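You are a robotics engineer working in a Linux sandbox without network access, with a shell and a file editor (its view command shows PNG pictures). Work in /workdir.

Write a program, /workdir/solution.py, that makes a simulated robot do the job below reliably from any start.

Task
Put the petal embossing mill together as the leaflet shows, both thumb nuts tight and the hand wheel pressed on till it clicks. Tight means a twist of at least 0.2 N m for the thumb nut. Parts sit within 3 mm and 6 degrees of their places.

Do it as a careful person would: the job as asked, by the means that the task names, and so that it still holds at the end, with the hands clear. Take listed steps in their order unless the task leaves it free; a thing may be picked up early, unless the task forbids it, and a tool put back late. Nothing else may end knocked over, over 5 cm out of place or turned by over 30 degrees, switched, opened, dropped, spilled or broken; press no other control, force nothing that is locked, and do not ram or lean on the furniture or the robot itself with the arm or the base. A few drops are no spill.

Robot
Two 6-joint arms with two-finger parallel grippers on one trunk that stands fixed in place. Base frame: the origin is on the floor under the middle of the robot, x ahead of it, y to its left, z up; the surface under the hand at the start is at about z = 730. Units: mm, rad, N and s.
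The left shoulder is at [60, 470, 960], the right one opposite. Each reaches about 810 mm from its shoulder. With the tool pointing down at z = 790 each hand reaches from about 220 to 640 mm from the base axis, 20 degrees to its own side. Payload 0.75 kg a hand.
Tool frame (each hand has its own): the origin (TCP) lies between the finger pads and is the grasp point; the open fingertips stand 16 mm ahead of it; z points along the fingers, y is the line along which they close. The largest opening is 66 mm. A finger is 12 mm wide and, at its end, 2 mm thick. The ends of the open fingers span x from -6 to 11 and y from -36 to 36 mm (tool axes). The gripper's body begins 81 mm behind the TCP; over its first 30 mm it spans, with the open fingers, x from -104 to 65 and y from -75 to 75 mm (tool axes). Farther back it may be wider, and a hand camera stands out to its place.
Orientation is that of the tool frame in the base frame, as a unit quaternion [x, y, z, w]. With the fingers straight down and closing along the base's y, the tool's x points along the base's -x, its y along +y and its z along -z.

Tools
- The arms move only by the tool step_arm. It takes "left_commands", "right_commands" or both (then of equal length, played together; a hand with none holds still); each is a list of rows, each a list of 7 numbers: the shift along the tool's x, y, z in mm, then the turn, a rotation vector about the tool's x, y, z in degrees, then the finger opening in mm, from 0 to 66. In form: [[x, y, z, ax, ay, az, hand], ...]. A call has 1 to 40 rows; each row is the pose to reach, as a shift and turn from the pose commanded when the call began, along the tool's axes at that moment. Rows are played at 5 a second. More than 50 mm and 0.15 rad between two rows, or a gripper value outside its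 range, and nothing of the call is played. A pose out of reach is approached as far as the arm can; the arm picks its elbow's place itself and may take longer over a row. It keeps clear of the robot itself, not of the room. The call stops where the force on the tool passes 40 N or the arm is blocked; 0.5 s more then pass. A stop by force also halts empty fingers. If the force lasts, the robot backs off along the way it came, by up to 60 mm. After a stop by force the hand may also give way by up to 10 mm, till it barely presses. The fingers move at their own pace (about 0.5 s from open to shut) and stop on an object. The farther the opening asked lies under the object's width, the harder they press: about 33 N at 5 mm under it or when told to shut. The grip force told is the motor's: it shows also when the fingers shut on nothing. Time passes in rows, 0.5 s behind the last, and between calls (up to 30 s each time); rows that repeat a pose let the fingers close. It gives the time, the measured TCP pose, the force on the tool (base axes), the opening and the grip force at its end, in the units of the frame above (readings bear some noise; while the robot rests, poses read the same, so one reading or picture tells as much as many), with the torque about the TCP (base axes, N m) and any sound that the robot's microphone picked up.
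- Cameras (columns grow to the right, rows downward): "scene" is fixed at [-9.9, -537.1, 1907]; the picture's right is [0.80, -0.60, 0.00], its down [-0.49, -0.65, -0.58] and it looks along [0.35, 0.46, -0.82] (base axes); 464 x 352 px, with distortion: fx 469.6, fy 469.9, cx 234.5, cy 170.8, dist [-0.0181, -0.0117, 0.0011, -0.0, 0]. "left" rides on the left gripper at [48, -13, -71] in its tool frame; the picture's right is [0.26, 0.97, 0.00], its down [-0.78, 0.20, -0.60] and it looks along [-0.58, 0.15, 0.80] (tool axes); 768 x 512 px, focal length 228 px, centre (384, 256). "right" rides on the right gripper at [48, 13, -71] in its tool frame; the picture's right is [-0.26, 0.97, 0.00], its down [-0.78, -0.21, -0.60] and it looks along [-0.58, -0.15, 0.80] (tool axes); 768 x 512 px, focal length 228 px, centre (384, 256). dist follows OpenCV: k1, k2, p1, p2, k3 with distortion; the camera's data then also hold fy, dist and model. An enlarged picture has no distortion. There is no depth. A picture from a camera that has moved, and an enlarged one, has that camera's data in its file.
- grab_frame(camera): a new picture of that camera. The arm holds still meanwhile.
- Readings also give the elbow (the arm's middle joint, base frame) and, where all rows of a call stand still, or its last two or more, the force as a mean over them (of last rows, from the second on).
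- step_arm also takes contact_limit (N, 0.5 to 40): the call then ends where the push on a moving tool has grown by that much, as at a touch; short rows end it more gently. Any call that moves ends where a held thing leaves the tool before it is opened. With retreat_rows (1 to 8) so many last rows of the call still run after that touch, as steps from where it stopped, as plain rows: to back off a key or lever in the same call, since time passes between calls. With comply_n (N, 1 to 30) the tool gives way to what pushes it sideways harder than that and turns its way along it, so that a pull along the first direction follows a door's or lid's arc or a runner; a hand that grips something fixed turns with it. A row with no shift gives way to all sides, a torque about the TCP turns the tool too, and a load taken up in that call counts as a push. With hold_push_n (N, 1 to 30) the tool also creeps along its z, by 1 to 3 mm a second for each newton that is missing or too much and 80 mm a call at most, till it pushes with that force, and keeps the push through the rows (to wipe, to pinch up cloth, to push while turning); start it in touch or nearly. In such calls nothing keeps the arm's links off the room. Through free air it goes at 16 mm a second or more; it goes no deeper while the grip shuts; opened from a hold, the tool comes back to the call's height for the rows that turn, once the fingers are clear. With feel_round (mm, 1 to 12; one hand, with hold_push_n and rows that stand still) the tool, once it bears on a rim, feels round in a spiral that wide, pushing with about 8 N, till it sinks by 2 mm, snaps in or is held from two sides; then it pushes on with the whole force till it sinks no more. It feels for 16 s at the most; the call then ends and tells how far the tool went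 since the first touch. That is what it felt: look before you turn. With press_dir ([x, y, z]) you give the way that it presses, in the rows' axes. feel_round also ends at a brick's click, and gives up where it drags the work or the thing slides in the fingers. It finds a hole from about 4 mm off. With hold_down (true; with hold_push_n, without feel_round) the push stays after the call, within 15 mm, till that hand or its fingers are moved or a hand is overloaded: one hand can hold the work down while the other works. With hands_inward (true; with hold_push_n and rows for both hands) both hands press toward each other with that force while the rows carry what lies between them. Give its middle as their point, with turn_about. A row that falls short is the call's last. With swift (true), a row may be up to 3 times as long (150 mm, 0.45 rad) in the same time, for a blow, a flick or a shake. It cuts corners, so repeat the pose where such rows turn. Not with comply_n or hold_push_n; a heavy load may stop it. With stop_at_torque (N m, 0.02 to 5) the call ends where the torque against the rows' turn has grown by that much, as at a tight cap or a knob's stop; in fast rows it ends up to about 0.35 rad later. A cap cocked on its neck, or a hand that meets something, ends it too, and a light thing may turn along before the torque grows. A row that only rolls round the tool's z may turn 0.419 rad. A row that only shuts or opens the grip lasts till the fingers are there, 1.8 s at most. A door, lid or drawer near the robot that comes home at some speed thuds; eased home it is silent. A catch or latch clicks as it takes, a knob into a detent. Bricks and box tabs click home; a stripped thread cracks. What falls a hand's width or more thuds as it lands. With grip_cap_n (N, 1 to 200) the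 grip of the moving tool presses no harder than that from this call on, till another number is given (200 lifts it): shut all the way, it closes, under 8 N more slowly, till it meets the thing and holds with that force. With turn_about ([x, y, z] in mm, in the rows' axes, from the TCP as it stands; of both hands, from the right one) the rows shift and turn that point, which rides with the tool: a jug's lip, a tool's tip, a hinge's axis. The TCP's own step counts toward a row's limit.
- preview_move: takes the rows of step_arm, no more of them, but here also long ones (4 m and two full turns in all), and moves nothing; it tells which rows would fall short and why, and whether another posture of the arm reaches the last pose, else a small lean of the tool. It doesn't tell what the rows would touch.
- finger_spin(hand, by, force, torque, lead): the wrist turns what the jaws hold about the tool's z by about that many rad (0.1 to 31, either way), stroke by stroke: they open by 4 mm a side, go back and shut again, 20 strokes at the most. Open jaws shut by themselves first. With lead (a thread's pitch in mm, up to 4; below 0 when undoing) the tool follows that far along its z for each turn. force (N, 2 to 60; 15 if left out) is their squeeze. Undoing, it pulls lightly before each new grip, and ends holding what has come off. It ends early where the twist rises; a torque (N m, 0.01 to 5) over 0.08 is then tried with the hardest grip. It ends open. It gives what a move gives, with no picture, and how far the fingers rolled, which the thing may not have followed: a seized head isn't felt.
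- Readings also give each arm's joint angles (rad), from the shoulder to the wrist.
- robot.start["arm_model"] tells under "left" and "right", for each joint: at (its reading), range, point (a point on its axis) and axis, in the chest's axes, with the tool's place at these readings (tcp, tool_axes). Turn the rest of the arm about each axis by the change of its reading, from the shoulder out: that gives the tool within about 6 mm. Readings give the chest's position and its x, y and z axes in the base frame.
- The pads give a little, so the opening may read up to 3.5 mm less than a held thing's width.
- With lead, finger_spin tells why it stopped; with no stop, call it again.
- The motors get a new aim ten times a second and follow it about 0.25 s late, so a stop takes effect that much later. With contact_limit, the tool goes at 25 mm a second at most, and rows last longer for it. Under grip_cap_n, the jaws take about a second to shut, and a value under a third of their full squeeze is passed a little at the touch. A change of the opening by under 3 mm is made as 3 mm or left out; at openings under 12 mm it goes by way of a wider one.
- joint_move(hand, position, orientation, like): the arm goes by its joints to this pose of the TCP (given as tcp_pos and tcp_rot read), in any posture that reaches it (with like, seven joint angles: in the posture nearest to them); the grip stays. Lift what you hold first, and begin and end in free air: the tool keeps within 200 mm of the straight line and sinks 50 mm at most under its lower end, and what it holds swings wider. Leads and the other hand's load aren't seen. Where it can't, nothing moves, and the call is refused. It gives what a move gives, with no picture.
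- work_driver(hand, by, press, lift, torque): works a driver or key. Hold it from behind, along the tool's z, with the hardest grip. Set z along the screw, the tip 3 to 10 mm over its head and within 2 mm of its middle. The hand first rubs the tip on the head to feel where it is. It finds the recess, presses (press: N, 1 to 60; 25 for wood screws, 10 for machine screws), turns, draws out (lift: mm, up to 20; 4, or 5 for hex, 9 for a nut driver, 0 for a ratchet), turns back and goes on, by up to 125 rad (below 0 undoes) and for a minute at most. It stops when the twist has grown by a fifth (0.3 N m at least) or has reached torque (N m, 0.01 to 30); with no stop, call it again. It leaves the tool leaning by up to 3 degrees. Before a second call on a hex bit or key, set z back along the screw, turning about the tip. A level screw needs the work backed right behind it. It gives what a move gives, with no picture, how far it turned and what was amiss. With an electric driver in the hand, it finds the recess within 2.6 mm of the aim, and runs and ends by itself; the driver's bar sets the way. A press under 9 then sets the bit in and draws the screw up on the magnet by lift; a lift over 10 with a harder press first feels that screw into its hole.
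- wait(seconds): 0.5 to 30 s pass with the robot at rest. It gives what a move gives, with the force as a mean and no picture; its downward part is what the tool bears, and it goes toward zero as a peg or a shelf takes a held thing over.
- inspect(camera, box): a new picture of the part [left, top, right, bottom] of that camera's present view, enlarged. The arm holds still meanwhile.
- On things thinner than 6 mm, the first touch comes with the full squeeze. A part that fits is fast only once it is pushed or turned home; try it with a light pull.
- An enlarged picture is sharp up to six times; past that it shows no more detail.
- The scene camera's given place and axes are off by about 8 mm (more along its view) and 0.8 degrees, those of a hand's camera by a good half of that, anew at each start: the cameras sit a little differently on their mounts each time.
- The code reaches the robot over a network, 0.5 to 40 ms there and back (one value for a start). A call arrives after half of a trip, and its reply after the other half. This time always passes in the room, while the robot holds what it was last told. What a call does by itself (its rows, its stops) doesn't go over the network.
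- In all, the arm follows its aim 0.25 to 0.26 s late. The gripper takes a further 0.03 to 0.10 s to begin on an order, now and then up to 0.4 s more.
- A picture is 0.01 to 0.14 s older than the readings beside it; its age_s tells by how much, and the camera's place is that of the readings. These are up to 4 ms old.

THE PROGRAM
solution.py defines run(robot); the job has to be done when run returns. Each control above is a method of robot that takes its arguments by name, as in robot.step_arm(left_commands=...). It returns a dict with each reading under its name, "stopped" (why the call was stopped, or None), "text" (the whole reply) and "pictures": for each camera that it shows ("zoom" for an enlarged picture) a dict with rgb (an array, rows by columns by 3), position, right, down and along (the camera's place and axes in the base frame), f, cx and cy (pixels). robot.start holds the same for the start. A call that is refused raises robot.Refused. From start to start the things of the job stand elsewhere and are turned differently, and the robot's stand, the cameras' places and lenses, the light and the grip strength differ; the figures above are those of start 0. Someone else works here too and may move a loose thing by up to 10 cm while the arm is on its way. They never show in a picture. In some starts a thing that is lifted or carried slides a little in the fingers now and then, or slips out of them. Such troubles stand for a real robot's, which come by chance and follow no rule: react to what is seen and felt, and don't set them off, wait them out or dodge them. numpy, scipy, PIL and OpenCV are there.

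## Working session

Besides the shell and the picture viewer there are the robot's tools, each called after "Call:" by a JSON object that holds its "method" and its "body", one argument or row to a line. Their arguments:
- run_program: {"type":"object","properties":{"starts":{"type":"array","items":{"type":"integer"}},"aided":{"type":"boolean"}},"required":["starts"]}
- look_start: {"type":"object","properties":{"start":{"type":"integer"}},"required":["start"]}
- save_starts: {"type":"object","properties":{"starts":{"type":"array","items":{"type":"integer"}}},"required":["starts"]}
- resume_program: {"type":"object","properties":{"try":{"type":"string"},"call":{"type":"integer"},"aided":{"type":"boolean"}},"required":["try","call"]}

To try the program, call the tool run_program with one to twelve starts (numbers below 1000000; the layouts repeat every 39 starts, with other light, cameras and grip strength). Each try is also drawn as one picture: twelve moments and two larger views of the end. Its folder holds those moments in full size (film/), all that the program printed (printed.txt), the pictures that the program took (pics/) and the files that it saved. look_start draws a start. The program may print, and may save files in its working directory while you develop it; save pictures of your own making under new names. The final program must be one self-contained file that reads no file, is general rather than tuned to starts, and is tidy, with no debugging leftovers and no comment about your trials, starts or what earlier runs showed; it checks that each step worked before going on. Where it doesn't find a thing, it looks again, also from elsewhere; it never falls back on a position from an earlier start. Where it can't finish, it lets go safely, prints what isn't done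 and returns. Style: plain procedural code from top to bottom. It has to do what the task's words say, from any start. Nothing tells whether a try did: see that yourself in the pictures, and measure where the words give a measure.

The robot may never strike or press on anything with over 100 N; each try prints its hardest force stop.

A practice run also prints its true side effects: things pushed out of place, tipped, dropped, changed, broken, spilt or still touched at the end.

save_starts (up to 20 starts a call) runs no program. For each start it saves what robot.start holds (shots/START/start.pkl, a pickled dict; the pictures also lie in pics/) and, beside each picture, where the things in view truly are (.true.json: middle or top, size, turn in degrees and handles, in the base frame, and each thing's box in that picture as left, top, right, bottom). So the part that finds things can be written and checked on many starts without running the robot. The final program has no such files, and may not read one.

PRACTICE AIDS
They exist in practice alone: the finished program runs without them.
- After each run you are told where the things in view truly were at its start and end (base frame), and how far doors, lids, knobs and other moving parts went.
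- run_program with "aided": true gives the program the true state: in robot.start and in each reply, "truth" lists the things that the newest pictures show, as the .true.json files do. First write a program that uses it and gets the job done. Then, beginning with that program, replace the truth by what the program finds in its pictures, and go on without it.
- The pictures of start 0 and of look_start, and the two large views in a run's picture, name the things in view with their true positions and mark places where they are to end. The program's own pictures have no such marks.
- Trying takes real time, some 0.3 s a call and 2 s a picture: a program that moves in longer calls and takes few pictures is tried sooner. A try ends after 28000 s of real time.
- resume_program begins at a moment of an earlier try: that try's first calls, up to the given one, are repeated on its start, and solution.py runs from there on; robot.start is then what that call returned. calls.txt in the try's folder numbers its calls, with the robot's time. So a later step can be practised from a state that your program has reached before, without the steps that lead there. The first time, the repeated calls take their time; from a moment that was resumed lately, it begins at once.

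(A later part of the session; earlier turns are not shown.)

Call:
{"method": "run_program", "body": {
  "starts": [20,21,22,23,24,25,26,27,28,13,8,47]
}}

```text
start 20: the program ran to its end; ended at 1131 s after 756 calls; force stops 0; side effects: none; picture: runs/031_start20/film.png
truly, at the start (base frame, mm): rubber roller middle [340.0, 311.0, 763.0], turned 117.0 degrees; brass vein roller middle [340.0, -260.0, 763.0], turned 175.0 degrees; bearing block middle [443.0, 219.0, 755.0], turned 78.0 degrees; pressure block middle [347.0, 164.0, 747.0], turned -143.0 degrees; pressure block middle [415.0, -361.0, 747.0], turned -177.0 degrees; bridge plate middle [520.0, 300.0, 753.0], turned -90.0 degrees; feed table middle [550.0, -155.0, 761.0], turned 16.0 degrees; thumb nut middle [291.0, 30.0, 746.0], turned -71.0 degrees; thumb nut middle [265.0, -112.0, 746.0], turned -17.0 degrees; hand wheel middle [500.0, -306.0, 773.0], turned 90.0 degrees; mill frame middle [446.0, 30.0, 806.0], turned -90.0 degrees; purple craft board middle [430.0, 30.0, 751.0], turned -90.0 degrees; embossing mill leaflet middle [756.0, 22.0, 863.0], turned -92.0 degrees
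truly, at the end (base frame, mm): rubber roller middle [464.0, 22.0, 797.0], turned 2.0 degrees; brass vein roller middle [464.0, 31.0, 833.0], turned 2.0 degrees; bearing block middle [462.0, 93.0, 822.0], turned 92.0 degrees; bearing block middle [466.0, -31.0, 822.0], turned 92.0 degrees; bridge plate middle [464.0, 30.0, 859.0], turned 92.0 degrees; feed table middle [407.0, 29.0, 801.0], turned -88.0 degrees; thumb nut middle [480.0, 93.0, 870.0], turned -91.0 degrees; thumb nut middle [447.0, -32.0, 870.0], turned 113.0 degrees; hand wheel middle [467.0, -61.0, 797.0], turned 2.0 degrees; teal painting shirt middle [522.0, -729.0, 762.0], its own corners (two of the hem, then the upper outer ends) [[601.0, -724.0, 731.0], [529.0, -733.0, 731.0], [473.0, -631.0, 731.0], [577.0, -806.0, 731.0]], the middle of its top edge [438.0, -707.0, 735.0], 20% lying open
DONE

start 21: the program ran to its end; ended at 1187 s after 814 calls; force stops 0; side effects: none; picture: runs/031_start21/film.png
truly, at the start (base frame, mm): rubber roller middle [340.0, 410.0, 763.0], turned 120.0 degrees; brass vein roller middle [340.0, -160.0, 763.0], turned 169.0 degrees; bearing block middle [499.0, 20.0, 755.0], turned -157.0 degrees; pressure block middle [283.0, 132.0, 747.0], turned -142.0 degrees; bearing block middle [393.0, -108.0, 755.0], turned 93.0 degrees; pressure block middle [337.0, 157.0, 747.0], turned 64.0 degrees; bridge plate middle [520.0, 400.0, 753.0], turned -90.0 degrees; feed table middle [579.0, -129.0, 761.0], turned -90.0 degrees; thumb nut middle [335.0, 51.0, 746.0], turned -178.0 degrees; thumb nut middle [287.0, 17.0, 746.0], turned 103.0 degrees; hand wheel middle [500.0, -206.0, 773.0], turned 90.0 degrees; mill frame middle [446.0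, 130.0, 806.0], turned -90.0 degrees; purple craft board middle [430.0, 130.0, 751.0], turned -90.0 degrees
truly, at the end (base frame, mm): rubber roller middle [458.0, 123.0, 797.0], turned 2.0 degrees; brass vein roller middle [458.0, 131.0, 833.0], turned 6.0 degrees; bearing block middle [457.0, 193.0, 822.0], turned -89.0 degrees; pressure block middle [460.0, 69.0, 846.0], turned 92.0 degrees; bearing block middle [460.0, 69.0, 822.0], turned -89.0 degrees; pressure block middle [457.0, 193.0, 846.0], turned -89.0 degrees; bridge plate middle [458.0, 131.0, 859.0], turned -89.0 degrees; feed table middle [402.0, 130.0, 801.0], turned 91.0 degrees; thumb nut middle [476.0, 194.0, 870.0], turned -177.0 degrees; thumb nut middle [441.0, 69.0, 870.0], turned 86.0 degrees; hand wheel middle [461.0, 40.0, 797.0], turned 2.0 degrees; teal painting shirt middle [522.0, -629.0, 762.0], its own corners (two of the hem, then the upper outer ends) [[601.0, -625.0, 731.0], [529.0, -633.0, 731.0], [473.0, -531.0, 731.0], [577.0, -706.0, 731.0]], the middle of its top edge [438.0, -607.0, 735.0], 20% lying open; mill frame middle [444.0, 131.0, 806.0], turned -89.0 degrees; purple craft board middle [430.0, 130.0, 751.0], turned -90.0 degrees
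DONE

start 22: the program ran to its end; ended at 1157 s after 742 calls; force stops 0; side effects: none; picture: runs/031_start22/film.png
truly, at the start (base frame, mm): rubber roller middle [340.0, 310.0, 763.0], turned 125.0 degrees; brass vein roller middle [340.0, -260.0, 763.0], turned -177.0 degrees; bearing block middle [392.0, 338.0, 755.0], turned -3.0 degrees; pressure block middle [609.0, 251.0, 744.0], turned -144.0 degrees; bearing block middle [361.0, -362.0, 755.0], turned -33.0 degrees; pressure block middle [273.0, -44.0, 747.0], turned -19.0 degrees; bridge plate middle [520.0, 300.0, 753.0], turned -90.0 degrees; feed table middle [529.0, -223.0, 761.0], turned -134.0 degrees; thumb nut middle [428.0, 253.0, 746.0], turned -24.0 degrees; thumb nut middle [292.0, 141.0, 746.0], turned -51.0 degrees; hand wheel middle [500.0, -306.0, 773.0], turned 90.0 degrees; mill frame middle [446.0, 30.0, 806.0], turned -90.0 degrees; purple craft board middle [430.0, 30.0, 751.0], turned -90.0 degrees; embossing mill leaflet middle [721.0, -51.0, 863.0], turned -92.0 degrees
truly, at the end (base frame, mm): rubber roller middle [462.0, 23.0, 797.0], turned 1.0 degrees; brass vein roller middle [462.0, 33.0, 833.0], turned 1.0 degrees; bearing block middle [460.0, 94.0, 822.0], turned 91.0 degrees; pressure block middle [461.0, 94.0, 846.0], turned -89.0 degrees; bearing block middle [464.0, -30.0, 822.0], turned -89.0 degrees; pressure block middle [464.0, -30.0, 846.0], turned 91.0 degrees; bridge plate middle [461.0, 32.0, 859.0], turned 91.0 degrees; feed table middle [406.0, 30.0, 801.0], turned -88.0 degrees; thumb nut middle [480.0, 94.0, 870.0], turned 122.0 degrees; thumb nut middle [445.0, -31.0, 870.0], turned 144.0 degrees; hand wheel middle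 [464.0, -60.0, 797.0], turned 2.0 degrees; teal painting shirt middle [522.0, -729.0, 762.0], its own corners (two of the hem, then the upper outer ends) [[601.0, -725.0, 731.0], [529.0, -733.0, 731.0], [473.0, -631.0, 731.0], [577.0, -806.0, 731.0]], the middle of its top edge [438.0, -707.0, 735.0], 20% lying open
DONE

start 23: the program ran to its end; ended at 1065 s after 698 calls; force stops 0; side effects: none; picture: runs/031_start23/film.png
truly, at the start (base frame, mm): rubber roller middle [440.0, 311.0, 763.0], turned 139.0 degrees; brass vein roller middle [440.0, -260.0, 763.0], turned -178.0 degrees; bearing block middle [516.0, 339.0, 755.0], turned 52.0 degrees; pressure block middle [372.0, 157.0, 747.0], turned -58.0 degrees; bearing block middle [452.0, -136.0, 755.0], turned -134.0 degrees; pressure block middle [718.0, -289.0, 739.0], turned -50.0 degrees; bridge plate middle [620.0, 300.0, 753.0], turned -90.0 degrees; feed table middle [651.0, -87.0, 761.0], turned -3.0 degrees; thumb nut middle [353.0, 220.0, 742.0], turned -104.0 degrees; thumb nut middle [679.0, 95.0, 746.0], turned -93.0 degrees; hand wheel middle [600.0, -306.0, 773.0], turned 90.0 degrees; mill frame middle [546.0, 30.0, 806.0], turned -90.0 degrees; purple craft board middle [530.0, 30.0, 751.0], turned -90.0 degrees
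truly, at the end (base frame, mm): rubber roller middle [560.0, 21.0, 797.0], turned 0.0 degrees; brass vein roller middle [560.0, 29.0, 833.0], turned 0.0 degrees; bearing block middle [561.0, 91.0, 822.0], turned 90.0 degrees; pressure block middle [561.0, 91.0, 846.0], turned 90.0 degrees; bearing block middle [560.0, -33.0, 822.0], turned 90.0 degrees; pressure block middle [560.0, -33.0, 846.0], turned 90.0 degrees; bridge plate middle [560.0, 28.0, 859.0], turned -90.0 degrees; feed table middle [401.0, -62.0, 754.0], turned 16.0 degrees; thumb nut middle [580.0, 92.0, 870.0], turned 34.0 degrees; thumb nut middle [679.0, 95.0, 746.0], turned -93.0 degrees; hand wheel middle [600.0, -306.0, 773.0], turned 90.0 degrees
GAVE UP there is no way to take the thumb nut

start 24: the program ran to its end; ended at 1230 s after 800 calls; force stops 0; side effects: none; picture: runs/031_start24/film.png
truly, at the start (base frame, mm): rubber roller middle [340.0, 411.0, 763.0], turned 117.0 degrees; brass vein roller middle [340.0, -160.0, 763.0], turned 168.0 degrees; bearing block middle [262.0, 41.0, 755.0], turned 122.0 degrees; pressure block middle [248.0, 436.0, 743.0], turned 80.0 degrees; bearing block middle [507.0, -19.0, 755.0], turned 130.0 degrees; pressure block middle [616.0, -217.0, 739.0], turned -122.0 degrees; bridge plate middle [520.0, 400.0, 753.0], turned -90.0 degrees; feed table middle [272.0, -213.0, 761.0], turned -162.0 degrees; thumb nut middle [582.0, 144.0, 746.0], turned -150.0 degrees; thumb nut middle [370.0, -18.0, 746.0], turned 132.0 degrees; hand wheel middle [500.0, -206.0, 773.0], turned 90.0 degrees; mill frame middle [446.0, 130.0, 806.0], turned -90.0 degrees; purple craft board middle [430.0, 130.0, 751.0], turned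 -90.0 degrees
truly, at the end (base frame, mm): rubber roller middle [458.0, 124.0, 797.0], turned 1.0 degrees; brass vein roller middle [457.0, 132.0, 833.0], turned 5.0 degrees; bearing block middle [457.0, 195.0, 822.0], turned -89.0 degrees; pressure block middle [456.0, 195.0, 846.0], turned -89.0 degrees; bearing block middle [459.0, 71.0, 822.0], turned -89.0 degrees; bridge plate middle [457.0, 133.0, 859.0], turned -89.0 degrees; feed table middle [402.0, 131.0, 801.0], turned -89.0 degrees; thumb nut middle [475.0, 195.0, 870.0], turned 126.0 degrees; thumb nut middle [440.0, 70.0, 870.0], turned 94.0 degrees; hand wheel middle [459.0, 41.0, 797.0], turned 1.0 degrees; teal painting shirt middle [522.0, -629.0, 762.0], its own corners (two of the hem, then the upper outer ends) [[601.0, -624.0, 731.0], [529.0, -633.0, 731.0], [473.0, -531.0, 731.0], [577.0, -706.0, 731.0]], the middle of its top edge [438.0, -607.0, 735.0], 20% lying open; mill frame middle [444.0, 133.0, 806.0], turned -89.0 degrees; purple craft board middle [429.0, 131.0, 751.0], turned -90.0 degrees
DONE

start 25: the program ran to its end; ended at 1215 s after 750 calls; force stops 0; side effects: none; picture: runs/031_start25/film.png
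truly, at the start (base frame, mm): rubber roller middle [340.0, 310.0, 763.0], turned 122.0 degrees; brass vein roller middle [340.0, -260.0, 763.0], turned -178.0 degrees; bearing block middle [294.0, 373.0, 755.0], turned -156.0 degrees; pressure block middle [267.0, 328.0, 747.0], turned 8.0 degrees; bearing block middle [567.0, -266.0, 755.0], turned -44.0 degrees; pressure block middle [270.0, -114.0, 747.0], turned -38.0 degrees; bridge plate middle [520.0, 300.0, 753.0], turned -90.0 degrees; feed table middle [515.0, -128.0, 761.0], turned 41.0 degrees; thumb nut middle [402.0, 381.0, 746.0], turned 95.0 degrees; thumb nut middle [296.0, -229.0, 746.0], turned 1.0 degrees; hand wheel middle [500.0, -306.0, 773.0], turned 90.0 degrees; mill frame middle [446.0, 30.0, 806.0], turned -90.0 degrees; purple craft board middle [430.0, 30.0, 751.0], turned -90.0 degrees
truly, at the end (base frame, mm): rubber roller middle [463.0, 21.0, 797.0], turned 0.0 degrees; brass vein roller middle [464.0, 30.0, 833.0], turned 0.0 degrees; bearing block middle [463.0, 92.0, 822.0], turned -90.0 degrees; pressure block middle [463.0, 92.0, 846.0], turned -90.0 degrees; bearing block middle [464.0, -32.0, 822.0], turned -90.0 degrees; pressure block middle [464.0, -32.0, 846.0], turned 90.0 degrees; bridge plate middle [464.0, 28.0, 859.0], turned 90.0 degrees; feed table middle [407.0, 29.0, 801.0], turned -89.0 degrees; thumb nut middle [482.0, 92.0, 870.0], turned -133.0 degrees; thumb nut middle [445.0, -33.0, 870.0], turned -143.0 degrees; hand wheel middle [464.0, -62.0, 797.0], turned 1.0 degrees; teal painting shirt middle [522.0, -729.0, 762.0], its own corners (two of the hem, then the upper outer ends) [[601.0, -725.0, 731.0], [529.0, -733.0, 731.0], [473.0, -631.0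, 731.0], [577.0, -806.0, 731.0]], the middle of its top edge [438.0, -707.0, 735.0], 20% lying open
DONE

start 26: the program ran to its end; ended at 1203 s after 800 calls; force stops 0; side effects: none; picture: runs/031_start26/film.png
truly, at the start (base frame, mm): rubber roller middle [340.0, 310.0, 763.0], turned 123.0 degrees; brass vein roller middle [340.0, -260.0, 763.0], turned -176.0 degrees; bearing block middle [516.0, -116.0, 755.0], turned -117.0 degrees; pressure block middle [360.0, 174.0, 747.0], turned 13.0 degrees; bearing block middle [373.0, -115.0, 755.0], turned 177.0 degrees; pressure block middle [597.0, -161.0, 747.0], turned 34.0 degrees; bridge plate middle [520.0, 300.0, 753.0], turned -90.0 degrees; feed table middle [311.0, 78.0, 761.0], turned -10.0 degrees; thumb nut middle [283.0, 216.0, 746.0], turned 150.0 degrees; thumb nut middle [595.0, -98.0, 746.0], turned 122.0 degrees; hand wheel middle [500.0, -306.0, 773.0], turned 90.0 degrees; mill frame middle [446.0, 30.0, 806.0], turned -90.0 degrees; purple craft board middle [430.0, 30.0, 751.0], turned -90.0 degrees
truly, at the end (base frame, mm): rubber roller middle [461.0, 21.0, 797.0], turned -1.0 degrees; brass vein roller middle [462.0, 30.0, 833.0], turned -1.0 degrees; bearing block middle [463.0, 92.0, 822.0], turned -91.0 degrees; pressure block middle [463.0, 92.0, 846.0], turned -91.0 degrees; bearing block middle [461.0, -32.0, 822.0], turned 89.0 degrees; pressure block middle [461.0, -32.0, 846.0], turned -91.0 degrees; bridge plate middle [462.0, 28.0, 859.0], turned -91.0 degrees; feed table middle [406.0, 30.0, 801.0], turned 88.0 degrees; thumb nut middle [482.0, 91.0, 870.0], turned -51.0 degrees; thumb nut middle [442.0, -32.0, 870.0], turned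 143.0 degrees; hand wheel middle [460.0, -62.0, 797.0], turned -1.0 degrees; teal painting shirt middle [522.0, -729.0, 762.0], its own corners (two of the hem, then the upper outer ends) [[601.0, -725.0, 731.0], [529.0, -733.0, 731.0], [473.0, -631.0, 731.0], [577.0, -806.0, 731.0]], the middle of its top edge [438.0, -707.0, 735.0], 20% lying open
DONE

start 27: the program ran to its end; ended at 1183 s after 729 calls; force stops 0; side effects: none; picture: runs/031_start27/film.png
truly, at the start (base frame, mm): rubber roller middle [290.0, 360.0, 763.0], turned 137.0 degrees; brass vein roller middle [290.0, -210.0, 763.0], turned -179.0 degrees; bearing block middle [386.0, 391.0, 755.0], turned 25.0 degrees; pressure block middle [288.0, -12.0, 747.0], turned -147.0 degrees; bearing block middle [497.0, 166.0, 755.0], turned -29.0 degrees; pressure block middle [530.0, -212.0, 747.0], turned 135.0 degrees; bridge plate middle [470.0, 350.0, 753.0], turned -90.0 degrees; feed table middle [394.0, -154.0, 761.0], turned -73.0 degrees; thumb nut middle [505.0, 230.0, 746.0], turned -67.0 degrees; thumb nut middle [196.0, -20.0, 742.0], turned -91.0 degrees; hand wheel middle [450.0, -256.0, 773.0], turned 90.0 degrees; teal painting shirt middle [472.0, -679.0, 762.0], its own corners (two of the hem, then the upper outer ends) [[551.0, -675.0, 731.0], [479.0, -683.0, 731.0], [423.0, -581.0, 731.0], [527.0, -756.0, 731.0]], the middle of its top edge [388.0, -657.0, 735.0], 20% lying open; mill frame middle [396.0, 80.0, 806.0], turned -90.0 degrees; purple craft board middle [380.0, 80.0, 751.0], turned -90.0 degrees
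truly, at the end (base frame, mm): rubber roller middle [410.0, 71.0, 797.0], turned 0.0 degrees; brass vein roller middle [410.0, 80.0, 833.0], turned 0.0 degrees; bearing block middle [410.0, 142.0, 822.0], turned 90.0 degrees; pressure block middle [410.0, 142.0, 846.0], turned -90.0 degrees; bearing block middle [411.0, 18.0, 822.0], turned 90.0 degrees; pressure block middle [411.0, 18.0, 846.0], turned 90.0 degrees; bridge plate middle [411.0, 80.0, 859.0], turned -90.0 degrees; feed table middle [355.0, 80.0, 801.0], turned -90.0 degrees; thumb nut middle [429.0, 142.0, 870.0], turned -121.0 degrees; thumb nut middle [392.0, 18.0, 870.0], turned 88.0 degrees; hand wheel middle [411.0, -11.0, 797.0], turned 0.0 degrees; teal painting shirt middle [472.0, -679.0, 762.0], its own corners (two of the hem, then the upper outer ends) [[551.0, -675.0, 731.0], [479.0, -683.0, 731.0], [423.0, -581.0, 731.0], [527.0, -756.0, 731.0]], the middle of its top edge [388.0, -657.0, 735.0], 20% lying open; mill frame middle [397.0, 80.0, 806.0], turned -90.0 degrees
DONE

start 28: the program ran to its end; ended at 539 s after 396 calls; force stops 1, the hardest at 40 N; side effects: none; picture: runs/031_start28/film.png
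truly, at the start (base frame, mm): rubber roller middle [390.0, 360.0, 763.0], turned 135.0 degrees; brass vein roller middle [390.0, -210.0, 763.0], turned 177.0 degrees; bearing block middle [289.0, 347.0, 739.0], turned -86.0 degrees; pressure block middle [634.0, 350.0, 747.0], turned 115.0 degrees; bearing block middle [339.0, -202.0, 755.0], turned -111.0 degrees; pressure block middle [594.0, 20.0, 747.0], turned 5.0 degrees; bridge plate middle [570.0, 350.0, 753.0], turned -90.0 degrees; feed table middle [527.0, -84.0, 761.0], turned 88.0 degrees; thumb nut middle [587.0, 217.0, 746.0], turned -29.0 degrees; thumb nut middle [497.0, -174.0, 746.0], turned 122.0 degrees; hand wheel middle [550.0, -256.0, 773.0], turned 90.0 degrees; mill frame middle [496.0, 80.0, 806.0], turned -90.0 degrees; purple craft board middle [480.0, 80.0, 751.0], turned -90.0 degrees
truly, at the end (base frame, mm): rubber roller middle [509.0, 70.0, 797.0], turned 0.0 degrees; brass vein roller middle [510.0, 79.0, 833.0], turned 0.0 degrees; bearing block middle [510.0, 142.0, 822.0], turned 90.0 degrees; pressure block middle [510.0, 142.0, 846.0], turned 90.0 degrees; bearing block middle [510.0, 18.0, 822.0], turned -90.0 degrees; pressure block middle [594.0, 20.0, 747.0], turned 5.0 degrees; bridge plate middle [570.0, 350.0, 753.0], turned -90.0 degrees; feed table middle [527.0, -84.0, 761.0], turned 88.0 degrees; thumb nut middle [587.0, 217.0, 746.0], turned -29.0 degrees; thumb nut middle [497.0, -174.0, 746.0], turned 122.0 degrees; hand wheel middle [550.0, -256.0, 773.0], turned 90.0 degrees; teal painting shirt middle [572.0, -679.0, 762.0], its own corners (two of the hem, then the upper outer ends) [[651.0, -675.0, 731.0], [579.0, -683.0, 731.0], [523.0, -581.0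, 731.0], [627.0, -756.0, 731.0]], the middle of its top edge [488.0, -657.0, 735.0], 20% lying open
GAVE UP there is no way to take the pressure block

start 13: the program ran to its end; ended at 1354 s after 895 calls; force stops 0; side effects: none; picture: runs/031_start13/film.png
truly, at the start (base frame, mm): rubber roller middle [390.0, 310.0, 763.0], turned 114.0 degrees; brass vein roller middle [390.0, -260.0, 763.0], turned -166.0 degrees; pressure block middle [596.0, 191.0, 747.0], turned -130.0 degrees; bearing block middle [456.0, 218.0, 755.0], turned -58.0 degrees; pressure block middle [539.0, -121.0, 747.0], turned 41.0 degrees; bridge plate middle [570.0, 300.0, 753.0], turned -90.0 degrees; feed table middle [313.0, -186.0, 761.0], turned -162.0 degrees; thumb nut middle [509.0, 326.0, 746.0], turned 115.0 degrees; thumb nut middle [384.0, 165.0, 746.0], turned -24.0 degrees; hand wheel middle [550.0, -306.0, 773.0], turned 90.0 degrees; mill frame middle [496.0, 30.0, 806.0], turned -90.0 degrees; purple craft board middle [480.0, 30.0, 751.0], turned -90.0 degrees
truly, at the end (base frame, mm): rubber roller middle [509.0, 19.0, 797.0], turned -2.0 degrees; brass vein roller middle [509.0, 28.0, 833.0], turned -2.0 degrees; bearing block middle [507.0, -34.0, 822.0], turned -92.0 degrees; pressure block middle [511.0, 90.0, 846.0], turned -92.0 degrees; bearing block middle [511.0, 90.0, 822.0], turned -92.0 degrees; pressure block middle [507.0, -34.0, 846.0], turned 88.0 degrees; bridge plate middle [509.0, 27.0, 859.0], turned -92.0 degrees; feed table middle [453.0, 30.0, 801.0], turned -92.0 degrees; thumb nut middle [531.0, 89.0, 870.0], turned -146.0 degrees; thumb nut middle [489.0, -34.0, 870.0], turned -157.0 degrees;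 hand wheel middle [506.0, -64.0, 797.0], turned -2.0 degrees; teal painting shirt middle [572.0, -729.0, 762.0], its own corners (two of the hem, then the upper outer ends) [[651.0, -725.0, 731.0], [579.0, -733.0, 731.0], [523.0, -631.0, 731.0], [627.0, -806.0, 731.0]], the middle of its top edge [488.0, -707.0, 735.0], 20% lying open
DONE

start 8: the program ran to its end; ended at 1128 s after 735 calls; force stops 0; side effects: none; picture: runs/031_start8/film.png
truly, at the start (base frame, mm): rubber roller middle [290.0, 311.0, 763.0], turned 138.0 degrees; brass vein roller middle [290.0, -260.0, 763.0], turned -180.0 degrees; bearing block middle [541.0, 289.0, 755.0], turned 149.0 degrees; pressure block middle [330.0, 137.0, 747.0], turned -84.0 degrees; bearing block middle [509.0, -287.0, 755.0], turned -52.0 degrees; pressure block middle [241.0, -120.0, 747.0], turned 28.0 degrees; bridge plate middle [470.0, 300.0, 753.0], turned -90.0 degrees; feed table middle [487.0, -94.0, 761.0], turned -171.0 degrees; thumb nut middle [296.0, 44.0, 746.0], turned 155.0 degrees; thumb nut middle [513.0, 81.0, 746.0], turned 58.0 degrees; hand wheel middle [450.0, -306.0, 773.0], turned 90.0 degrees; mill frame middle [396.0, 30.0, 806.0], turned -90.0 degrees; purple craft board middle [380.0, 30.0, 751.0], turned -90.0 degrees; embossing mill leaflet middle [711.0, 29.0, 863.0], turned -85.0 degrees
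truly, at the end (base frame, mm): rubber roller middle [410.0, 22.0, 797.0], turned 0.0 degrees; brass vein roller middle [410.0, 31.0, 833.0], turned 0.0 degrees; bearing block middle [410.0, 93.0, 822.0], turned 90.0 degrees; pressure block middle [411.0, 92.0, 846.0], turned -90.0 degrees; bearing block middle [410.0, -31.0, 822.0], turned -90.0 degrees; pressure block middle [410.0, -31.0, 846.0], turned -90.0 degrees; bridge plate middle [410.0, 30.0, 859.0], turned -91.0 degrees; feed table middle [354.0, 31.0, 801.0], turned 90.0 degrees; thumb nut middle [391.0, -31.0, 870.0], turned 124.0 degrees; thumb nut middle [429.0, 93.0, 870.0], turned 149.0 degrees; hand wheel middle [410.0, -61.0, 797.0], turned 0.0 degrees; teal painting shirt middle [472.0, -729.0, 762.0], its own corners (two of the hem, then the upper outer ends) [[551.0, -724.0, 731.0], [479.0, -733.0, 731.0], [423.0, -631.0, 731.0], [527.0, -806.0, 731.0]], the middle of its top edge [388.0, -707.0, 735.0], 20% lying open
DONE

start 47: the program ran to its end; ended at 1138 s after 724 calls; force stops 0; side effects: none; picture: runs/031_start47/film.png
truly, at the start (base frame, mm): rubber roller middle [290.0, 311.0, 763.0], turned 138.0 degrees; brass vein roller middle [290.0, -260.0, 763.0], turned -180.0 degrees; bearing block middle [541.0, 289.0, 755.0], turned 149.0 degrees; pressure block middle [330.0, 137.0, 747.0], turned -84.0 degrees; bearing block middle [509.0, -287.0, 755.0], turned -52.0 degrees; pressure block middle [241.0, -120.0, 747.0], turned 28.0 degrees; bridge plate middle [470.0, 300.0, 753.0], turned -90.0 degrees; feed table middle [487.0, -94.0, 761.0], turned -171.0 degrees; thumb nut middle [296.0, 44.0, 746.0], turned 155.0 degrees; thumb nut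 middle [513.0, 81.0, 746.0], turned 58.0 degrees; hand wheel middle [450.0, -306.0, 773.0], turned 90.0 degrees; mill frame middle [396.0, 30.0, 806.0], turned -90.0 degrees; purple craft board middle [380.0, 30.0, 751.0], turned -90.0 degrees; embossing mill leaflet middle [711.0, 29.0, 863.0], turned -85.0 degrees
truly, at the end (base frame, mm): rubber roller middle [409.0, 23.0, 797.0], turned 1.0 degrees; brass vein roller middle [409.0, 32.0, 833.0], turned 1.0 degrees; bearing block middle [408.0, 94.0, 822.0], turned 91.0 degrees; pressure block middle [408.0, 94.0, 846.0], turned -89.0 degrees; bearing block middle [411.0, -30.0, 822.0], turned -88.0 degrees; pressure block middle [411.0, -30.0, 846.0], turned -88.0 degrees; bridge plate middle [409.0, 31.0, 859.0], turned -89.0 degrees; feed table middle [353.0, 30.0, 801.0], turned 92.0 degrees; thumb nut middle [392.0, -31.0, 870.0], turned 128.0 degrees; thumb nut middle [427.0, 94.0, 870.0], turned 170.0 degrees; hand wheel middle [411.0, -60.0, 797.0], turned 1.0 degrees; teal painting shirt middle [472.0, -729.0, 762.0], its own corners (two of the hem, then the upper outer ends) [[551.0, -724.0, 731.0], [479.0, -733.0, 731.0], [423.0, -631.0, 731.0], [527.0, -806.0, 731.0]], the middle of its top edge [388.0, -707.0, 735.0], 20% lying open
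DONE
```

```bash
cd /workdir; ls; wc -l src/*.py; tail -25 runs/031_start23/log.txt | cut -c1-220; echo ------; tail -25 runs/031_start28/log.txt | cut -c1-220
```

```text
__pycache__
build.sh
build_final.sh
dev
pics
runs
shots
solution.py
src
start0
   152 src/a_geom.py
   256 src/b_models.py
   184 src/c_vision.py
   302 src/d_motion.py
   407 src/e_world.py
   224 src/f_plan.py
   318 src/g_steps.py
   110 src/h_finish.py
    54 src/y_debug.py
    40 src/z_exp10.py
    26 src/z_exp11.py
    45 src/z_exp12.py
    38 src/z_exp4.py
    41 src/z_exp5.py
    39 src/z_exp6.py
    65 src/z_exp7.py
    45 src/z_exp8.py
    26 src/z_exp9.py
    15 src/z_final.py
    23 src/z_test1.py
    23 src/z_test2.py
  2433 total
[1043.3  1930]    settle [316] [np.float64(0.82)]
[1043.3  1930] found thumb nut [673.79  95.99 750.8 ] up [-0.  0.  1.] yaw 165.00
[1043.3  1930] direct thumb nut None seat [0.44 0.3 ]
[1043.3  1932] TROUBLE there is no way to take the thumb nut
[1046.7  1937]   show 194 v196 thumb n 0.88 0.88
[1046.7  1937]    settle [321] [np.float64(0.82)]
[1046.7  1937] found thumb nut [673.81  95.91 750.65] up [-0.01 -0.    1.  ] yaw 135.01
[1046.7  1938] direct thumb nut None seat [0.44 0.3 ]
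[1046.7  1939] TROUBLE there is no way to take the thumb nut
[1050.1  1944]   show 195 v198 thumb n 0.87 0.87
[1050.1  1944]    settle [308] [np.float64(0.81)]
[1050.1  1944] found thumb nut [673.83  95.98 750.55] up [ 0.01 -0.    1.  ] yaw -45.00
[1050.1  1945] direct thumb nut None seat [0.44 0.3 ]
[1050.1  1946] TROUBLE there is no way to take the thumb nut
[1050.1  1951]   show 196 v200 thumb n 0.89 0.89
[1050.1  1951]    settle [307] [np.float64(0.81)]
[1050.1  1951] found thumb nut [673.88  95.91 750.83] up [0.01 0.01 1.  ] yaw -90.00
[1050.1  1952] direct thumb nut None seat [0.44 0.3 ]
[1050.1  1953] TROUBLE there is no way to take the thumb nut
[1050.1  1957]   show 197 v202 thumb n 0.89 0.89
[1050.1  1957]    settle [325] [np.float64(0.83)]
[1050.1  1957] found thumb nut [673.91  95.82 750.83] up [-0.  0.  1.] yaw 165.01
[1050.1  1958] direct thumb nut None seat [0.44 0.3 ]
[1050.1  1959] TROUBLE there is no way to take the thumb nut
[1050.1  1959] GAVE UP there is no way to take the thumb nut
------
[ 514.1   880]    settle [458, 201] [np.float64(0.84), np.float64(0.54)]
[ 514.1   880] found pressure block [598.07  16.83 746.12] up [0. 0. 1.] yaw -84.90
[ 514.1   881] direct pressure block None seat [1.52 1.6 ]
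[ 514.1   882] TROUBLE there is no way to take the pressure block
[ 517.5   888]   show 115 v119 pressur 0.86 0.86
[ 517.5   888]    settle [455, 193] [np.float64(0.84), np.float64(0.53)]
[ 517.5   888] found pressure block [598.99  15.95 746.04] up [0. 0. 1.] yaw -84.92
[ 517.5   889] direct pressure block None seat [1.52 1.6 ]
[ 517.5   890] TROUBLE there is no way to take the pressure block
[ 520.9   896]   show 116 v121 pressur 0.86 0.86
[ 520.9   896]    settle [460, 198] [np.float64(0.84), np.float64(0.54)]
[ 520.9   896] found pressure block [599.05  15.92 746.25] up [0. 0. 1.] yaw -84.92
[ 520.9   896] direct pressure block None seat [1.52 1.6 ]
[ 520.9   898] TROUBLE there is no way to take the pressure block
[ 520.9   903]   show 117 v123 pressur 0.87 0.87
[ 520.9   903]    settle [462, 201] [np.float64(0.84), np.float64(0.54)]
[ 520.9   903] found pressure block [599.09  15.94 746.25] up [-0. -0.  1.] yaw 95.09
[ 520.9   903] direct pressure block None seat [1.52 1.6 ]
[ 520.9   905] TROUBLE there is no way to take the pressure block
[ 520.9   909]   show 118 v125 pressur 0.87 0.87
[ 520.9   909]    settle [469, 202] [np.float64(0.85), np.float64(0.54)]
[ 520.9   909] found pressure block [598.98  15.93 746.25] up [-0. -0.  1.] yaw 95.07
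[ 520.9   910] direct pressure block None seat [1.52 1.6 ]
[ 520.9   911] TROUBLE there is no way to take the pressure block
[ 520.9   911] GAVE UP there is no way to take the pressure block
```

```bash
cd /workdir; cat src/f_plan.py
```

```text
# ---------------------------------------------------------------- choosing grasps

HANDS = list(SIDE)
BACK_OFF, RELAY_COST, SHOULDER_LOAD = 50.0, 3.0, 12.6


def subset(found, i):
    return Record(**{key: value[i] for key, value in vars(found).items()})


def options(kind, sites, rise, grasps=None, hands=HANDS, same=None):
    """All ways in which an arm can hold the part at one of the sites, back off from it and move it by rise."""
    G, widths, costs = (kind.grasps, kind.widths, kind.costs) if grasps is None else grasps
    local = (kind.same if same is None else same)[:, None] @ G
    site, same, grasp = np.nonzero((np.einsum('ni,sgi->nsg', sites[:, 2, :3], local[..., :3, 2]) < -0.25) & np.isfinite(costs))
    up = np.einsum('ni,nij->nj', sites[site, 2], local[same, grasp])
    floor = np.minimum(carry(sites, kind.model.skin)[..., 2].min(1), W.board[2, 3])[site]
    body = (up[:, :3] @ np.vstack(BODY).T).min(1) - 6
    tips = (up[:, :3] @ np.vstack([FINGER[0], FINGER[0] * [1, -1, 1]]).T).min(1) - np.abs(up[:, 1]) * (widths[grasp] / 2 + 4)
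    i = np.flatnonzero(up[:, 3] + np.minimum(body, tips) > floor + 0.5)
    site, same, grasp = site[i], same[i], grasp[i]
    T, columns = sites[site] @ local[same, grasp], []
    for h in hands:
        q = joints_for(h, T)
        i = np.flatnonzero(in_reach(q))
        cost = strain(q[i]) + 0.6 * np.arccos(np.clip(-T[i, 2, 2], -1, 1)) ** 2 + costs[grasp[i]] / 2
        load = weight_torques(h, q[i], kind.mass)[:, 1]
        cost += np.where(load < SHOULDER_LOAD, 0.8 * np.maximum(load - SHOULDER_LOAD + 1.5, 0) ** 2, np.inf)
        for U in (T[i] @ shift(-BACK_OFF * Z), shift(rise) @ T[i]):
            there = joints_for(h, U)
            cost += np.where(np.abs(there - q[i]).max(1) < 0.8, 0.3 * strain(there), np.inf)
        i, cost = i[np.isfinite(cost)], cost[np.isfinite(cost)]
        columns.append((np.full(len(i), HANDS.index(h)), site[i], same[i], grasp[i], widths[grasp[i]], T[i], cost))
    return Record(**dict(zip(('hand', 'site', 'same', 'grasp', 'width', 'T', 'cost'), map(np.concatenate, zip(*columns)))))


def crowding(found, rise, play, shapes, tightest=0.5):
    """The cost of how near the hand comes to things in each option, its fingers opened by play."""
    room, leaflet = np.full((2, len(found.cost)), 25.0)
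    moves = [(0, 0, play), (0, 0.4, 0), (0.35, 0, play), (0, 1, 0), (1, 0, play)]
    for hand, width in set(zip(found.hand, found.width)):
        for back, part, wider in moves:
            i = np.flatnonzero((found.hand == hand) & (found.width == width) & (room > tightest))
            for i in np.array_split(i, len(i) // 300 + 1) if len(i) else []:
                h, opening = HANDS[hand], min(width + wider, WIDE_OPEN)
                q = joints_for(h, shift(part * rise) @ found.T[i] @ shift(-back * BACK_OFF * Z))
                room[i] = np.minimum(room[i], hand_room(h, q, opening, shapes))
                if back == part == 0:
                    leaflet[i] = hand_room(h, q, opening, W.leaflet)
    cost = 2 * np.maximum(1 - room / 7, 0) ** 2 + 2 * np.maximum(-room, 0) + 0.15 * np.maximum(8 - leaflet, 0)
    return np.where(room > tightest, cost, np.inf)


def cheapest(found, onward, rise, play, shapes, most=900, tightest=0.5):
    """The option with the least cost, counting what follows it and how near it comes to things. None if there is none."""
    total, best = found.cost + onward, None
    order = np.argsort(total)[:min(most, np.isfinite(total).sum())]
    for i in np.split(order, np.cumsum(45 * 1.15 ** np.arange(40)).astype(int)):
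        if not len(i) or (best and best.cost < total[i[0]] + 0.15):
            break
        checked = total[i] + crowding(subset(found, i), rise, play, shapes, tightest)
        if checked.min() < (best.cost if best else np.inf):
            best = subset(found, i[np.argmin(checked)])
            best.cost, best.h = checked.min(), HANDS[best.hand]
    return best


def least(index, values, size):
    result = np.full(size, np.inf)
    np.minimum.at(result, index, values)
    return result


def seat_options(kind, seat, grasps=None, hands=HANDS):
    """The ways to hold the part in its seat that leave room for the hand."""
    rise = -kind.way * (kind.entry + 20)
    found = options(kind, (frame_pose() @ seat)[None], frame_pose()[:3, :3] @ rise, grasps, hands)
    found.cost += crowding(found, frame_pose()[:3, :3] @ rise, 7, W.fixed + mill_shapes())
    return subset(found, np.isfinite(found.cost))


def hanging(arm):
    """The pose of a held part under an upright hand, when part or fingers touch the plane z = 0."""
    T = pose(pointing(0.0)) @ arm.grip
    low = min(carry(T, arm.held.kind.model.corners)[:, 2].min(), -FINGER[0][:, 2].max())
    return shift(-middle_of(arm.held.kind.model, T) * [1, 1, 0] - low * Z) @ T


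def free_sites(thing):
    """Poses in which a part can be laid down at a dozen places on the board, and the cost of each.

    At worst it is let go just as it hangs in the fingers, or where it was.
    """
    kind, shapes = thing.kind, W.holders + mill_shapes() + loose_shapes(thing)
    grid = carry(W.board, [[x, y, 0] for x in (-135, -105, -70, -20, 40, 110) for y in np.linspace(-360, 360, 19)])
    rests = np.array(list(kind.rests[:kind.steady]) + [hanging(arm) for arm in W.arms.values() if arm.held is thing])
    dislike = np.r_[0, np.full(kind.steady - 1, 0.7), 25]
    sites = shift(grid)[:, None] @ (turns_about(Z, 12)[:, None] @ rests).reshape(-1, 4, 4)
    outline = carry(sites.reshape(-1, 4, 4), kind.model.skin[::len(kind.model.skin) // 60 + 1])
    room = clearance(outline, 0, shapes, 75.0).reshape(len(grid), -1)
    liking, chosen = room.max(1) - 0.12 * np.linalg.norm(grid[:, :2] - [380, 0], axis=1) - 1000 * (room.max(1) < 18), []
    while len(chosen) < 12 and liking.max() > -500:
        chosen.append(np.argmax(liking))
        apart = np.linalg.norm(grid - grid[chosen[-1]], axis=1)
        liking -= 30 * (apart < 110) + 1000 * (apart < 35)
    spot, way = np.nonzero(room[chosen] >= 18)
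    costs = RELAY_COST + dislike[way % len(rests)] + 0.03 * np.maximum(40 - room[chosen][spot, way], 0)
    return np.concatenate([sites[chosen][spot, way], thing.T[None]]), np.r_[costs, 40]


def with_relays(thing, value):
    """Extend the cost of each hand's grasps by ways that lay the part down and take it anew.

    Also gives the places for that, each with the cost from there on.
    """
    sites, extra = free_sites(thing)
    found = options(thing.kind, sites, 30 * Z)
    for _ in range(2):
        onward, taken = extra + least(found.site, found.cost + value[found.hand, found.grasp], len(sites)), value
        value = np.minimum(value, least((found.hand, found.grasp), found.cost + onward[found.site], value.shape))
    return value, Record(sites=sites, onward=onward, extra=extra, value=taken)


def best_pick(thing, T, value):
    found = options(thing.kind, T[None], 30 * Z)
    return cheapest(found, value[found.hand, found.grasp], 30 * Z, 12, obstacles(thing))


def seat_value(kind, seat):
    found = seat_options(kind, seat)
    return least((found.hand, found.grasp), found.cost, (2, len(kind.grasps)))


def rough_pick(thing):
    """A grasp that comes askew or off centre, so that the closing fingers drag the part into a proper one. None if there is none."""
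    kind, dice = thing.kind, np.random.default_rng(len(W.things))
    pads = (thing.T @ kind.same[:, None] @ kind.grasps @ shift(PAD)).reshape(-1, 4, 4)
    proper = dice.choice(np.flatnonzero((np.abs(pads[:, 2, 1]) < 0.75) & (pads[:, 2, 2] < -0.1)), 150000)
    yaw, lean, across, along = dice.uniform(-1, 1, (4, len(proper))) ** [[1], [3], [3], [1]] * [[45 * DEG], [30 * DEG], [13], [6]]
    final = kind.widths[proper % len(kind.widths)]
    held = pads[proper] @ shift(np.c_[along, 0 * along, 0.4 * final * np.abs(lean)])
    R = turn(np.outer(yaw, Z)) @ held[:, :3, :3] @ turn(np.outer(lean, X))
    T = pose(R, held[:, :3, 3] + across[:, None] * R[..., 1]) @ shift(-PAD)
    widths = np.full(len(T), np.inf)
    for i in np.array_split(np.flatnonzero(np.any([in_reach(joints_for(h, T)) for h in HANDS], 0)), 100):
        x, y, z = np.moveaxis(carry(inv(T[i]) @ thing.T, kind.model.skin), -1, 0)
        span = (np.abs(y) * ((z < 15) & (np.abs(x - 3) < 12 - 0.3 * z) & (np.abs(y) < 42))).max(1)
        widths[i] = 4 * np.ceil(np.maximum(span, final[i] / 2 + np.abs(across[i])) / 2)
    i = np.flatnonzero(widths < WIDE_OPEN - 4)
    costs = (0.1 * np.abs(yaw) + 0.15 * np.abs(lean)) / DEG + 0.3 * np.abs(across) + 0.3 * np.abs(along)
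    found = options(kind, thing.T[None], 30 * Z, (inv(thing.T) @ T[i], widths[i], costs[i]), same=np.eye(4)[None])
    choice = cheapest(found, 0, 30 * Z, 12, obstacles(thing), 40000, -4.5)
    if choice:
        k = i[choice.grasp]
        choice.rough, choice.final, choice.grip = True, final[k], shift(PAD) @ inv(held[k]) @ thing.T
    return choice


def plan_pick(thing, seat):
    """The grasp that leads to the seat with the least trouble. A part hemmed in gets a rough one, to bring it into the open."""
    value = seat_value(thing.kind, seat)
    choice = best_pick(thing, thing.T, value)
    log('direct', thing.kind.name, choice and (choice.h, choice.cost), 'seat', value.min(1)) #D
    if choice is None or choice.cost > value.min() + RELAY_COST + 1.5:
        choice = best_pick(thing, thing.T, with_relays(thing, value)[0])
    if choice:
        choice.rough, choice.final = False, choice.width
    choice = choice or rough_pick(thing)
    if choice is None:
        forget(thing, thing.T)
        raise Trouble(f'there is no way to take the {thing.kind.name}')
    log('pick plan', choice.h, choice.cost, 'rough', choice.rough, 'width', choice.width, 'tool z', choice.T[:3, 2], 'x', choice.T[:3, 0], 'q', joints_for(choice.h, choice.T)) #D
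    return choice


def hemmed_in(thing, step):
    """Whether the mill, built up to a step, would leave no proper grasp on a part."""
    mill = [(W.frame, frame_pose())] + [(W.kinds[name].model, frame_pose() @ shift(place)) for name, place in SEATS[:step]]
    return cheapest(options(thing.kind, thing.T[None], 30 * Z), 0, 30 * Z, 12, W.fixed + W.holders + mill) is None


def present_grasp(h):
    arm = W.arms[h]
    return inv(arm.grip)[None], np.array([arm.width]), np.zeros(1)


def plan_relay(h, seat):
    """Where to lay the held part down so that a better grasp is to be had. Without a seat, anywhere."""
    thing = W.arms[h].held
    value = np.zeros((2, len(thing.kind.grasps))) if seat is None else seat_value(thing.kind, seat)
    relays, best = with_relays(thing, value)[1], None
    found = options(thing.kind, shift(3 * Z) @ relays.sites, 30 * Z, present_grasp(h), [h])
    for _ in range(10):
        choice = cheapest(found, relays.onward[found.site], 30 * Z, 9, obstacles(thing))
        if choice is None or (best and best.cost < choice.cost + 0.3):
            break
        then = best_pick(thing, relays.sites[choice.site], relays.value)
        choice.cost += relays.extra[choice.site] + (then.cost if then else 50) - relays.onward[choice.site]
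        relays.onward[choice.site] = np.inf
        best = choice if best is None or choice.cost < best.cost else best
    if best is None:
        raise Trouble(f'there is no place to lay the {thing.kind.name} down')
    log('relay plan', best.cost, relays.sites[best.site][:3, 3], 'up', relays.sites[best.site][2, :3]) #D
    return best


def plan_strokes(kind, seat):
    """The easiest wide stroke round a stud: the hand, its pose on the nut at the start, and the angle."""
    found, n = seat_options(kind, seat), len(kind.same)
    lean = np.arccos(np.clip(-found.T[:, 2, 2], -1, 1))
    cost = least((found.hand, found.grasp, found.same), found.cost + lean, (2, len(kind.grasps), n))
    steps = np.arange(3, n // 2 + 1)
    total = np.array([np.max([np.roll(cost, k, 2) for k in range(s + 1)], 0) + 9 / s for s in steps])
    for i in np.argsort(total, axis=None)[:np.isfinite(total).sum()]:
        s, hand, grasp, same = np.unravel_index(i, total.shape)
        hold, angle = frame_pose() @ seat @ kind.same[same] @ kind.grasps[grasp], -2 * np.pi * steps[s] / n
        centre = (frame_pose() @ seat)[:3, 3]
        q = joints_for(HANDS[hand], arc(hold, centre, angle))
        if np.abs(np.diff(q, axis=0)).max() < 0.25:
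            log('strokes', HANDS[hand], total.ravel()[i], 'angle', angle / DEG, 'tool z', hold[:3, 2], 'x', hold[:3, 0], 'q', q[0], q[len(q) // 2], q[-1]) #D
            return HANDS[hand], shift(-centre) @ hold, angle
    raise Trouble('there is no room to turn the thumb nut')
```

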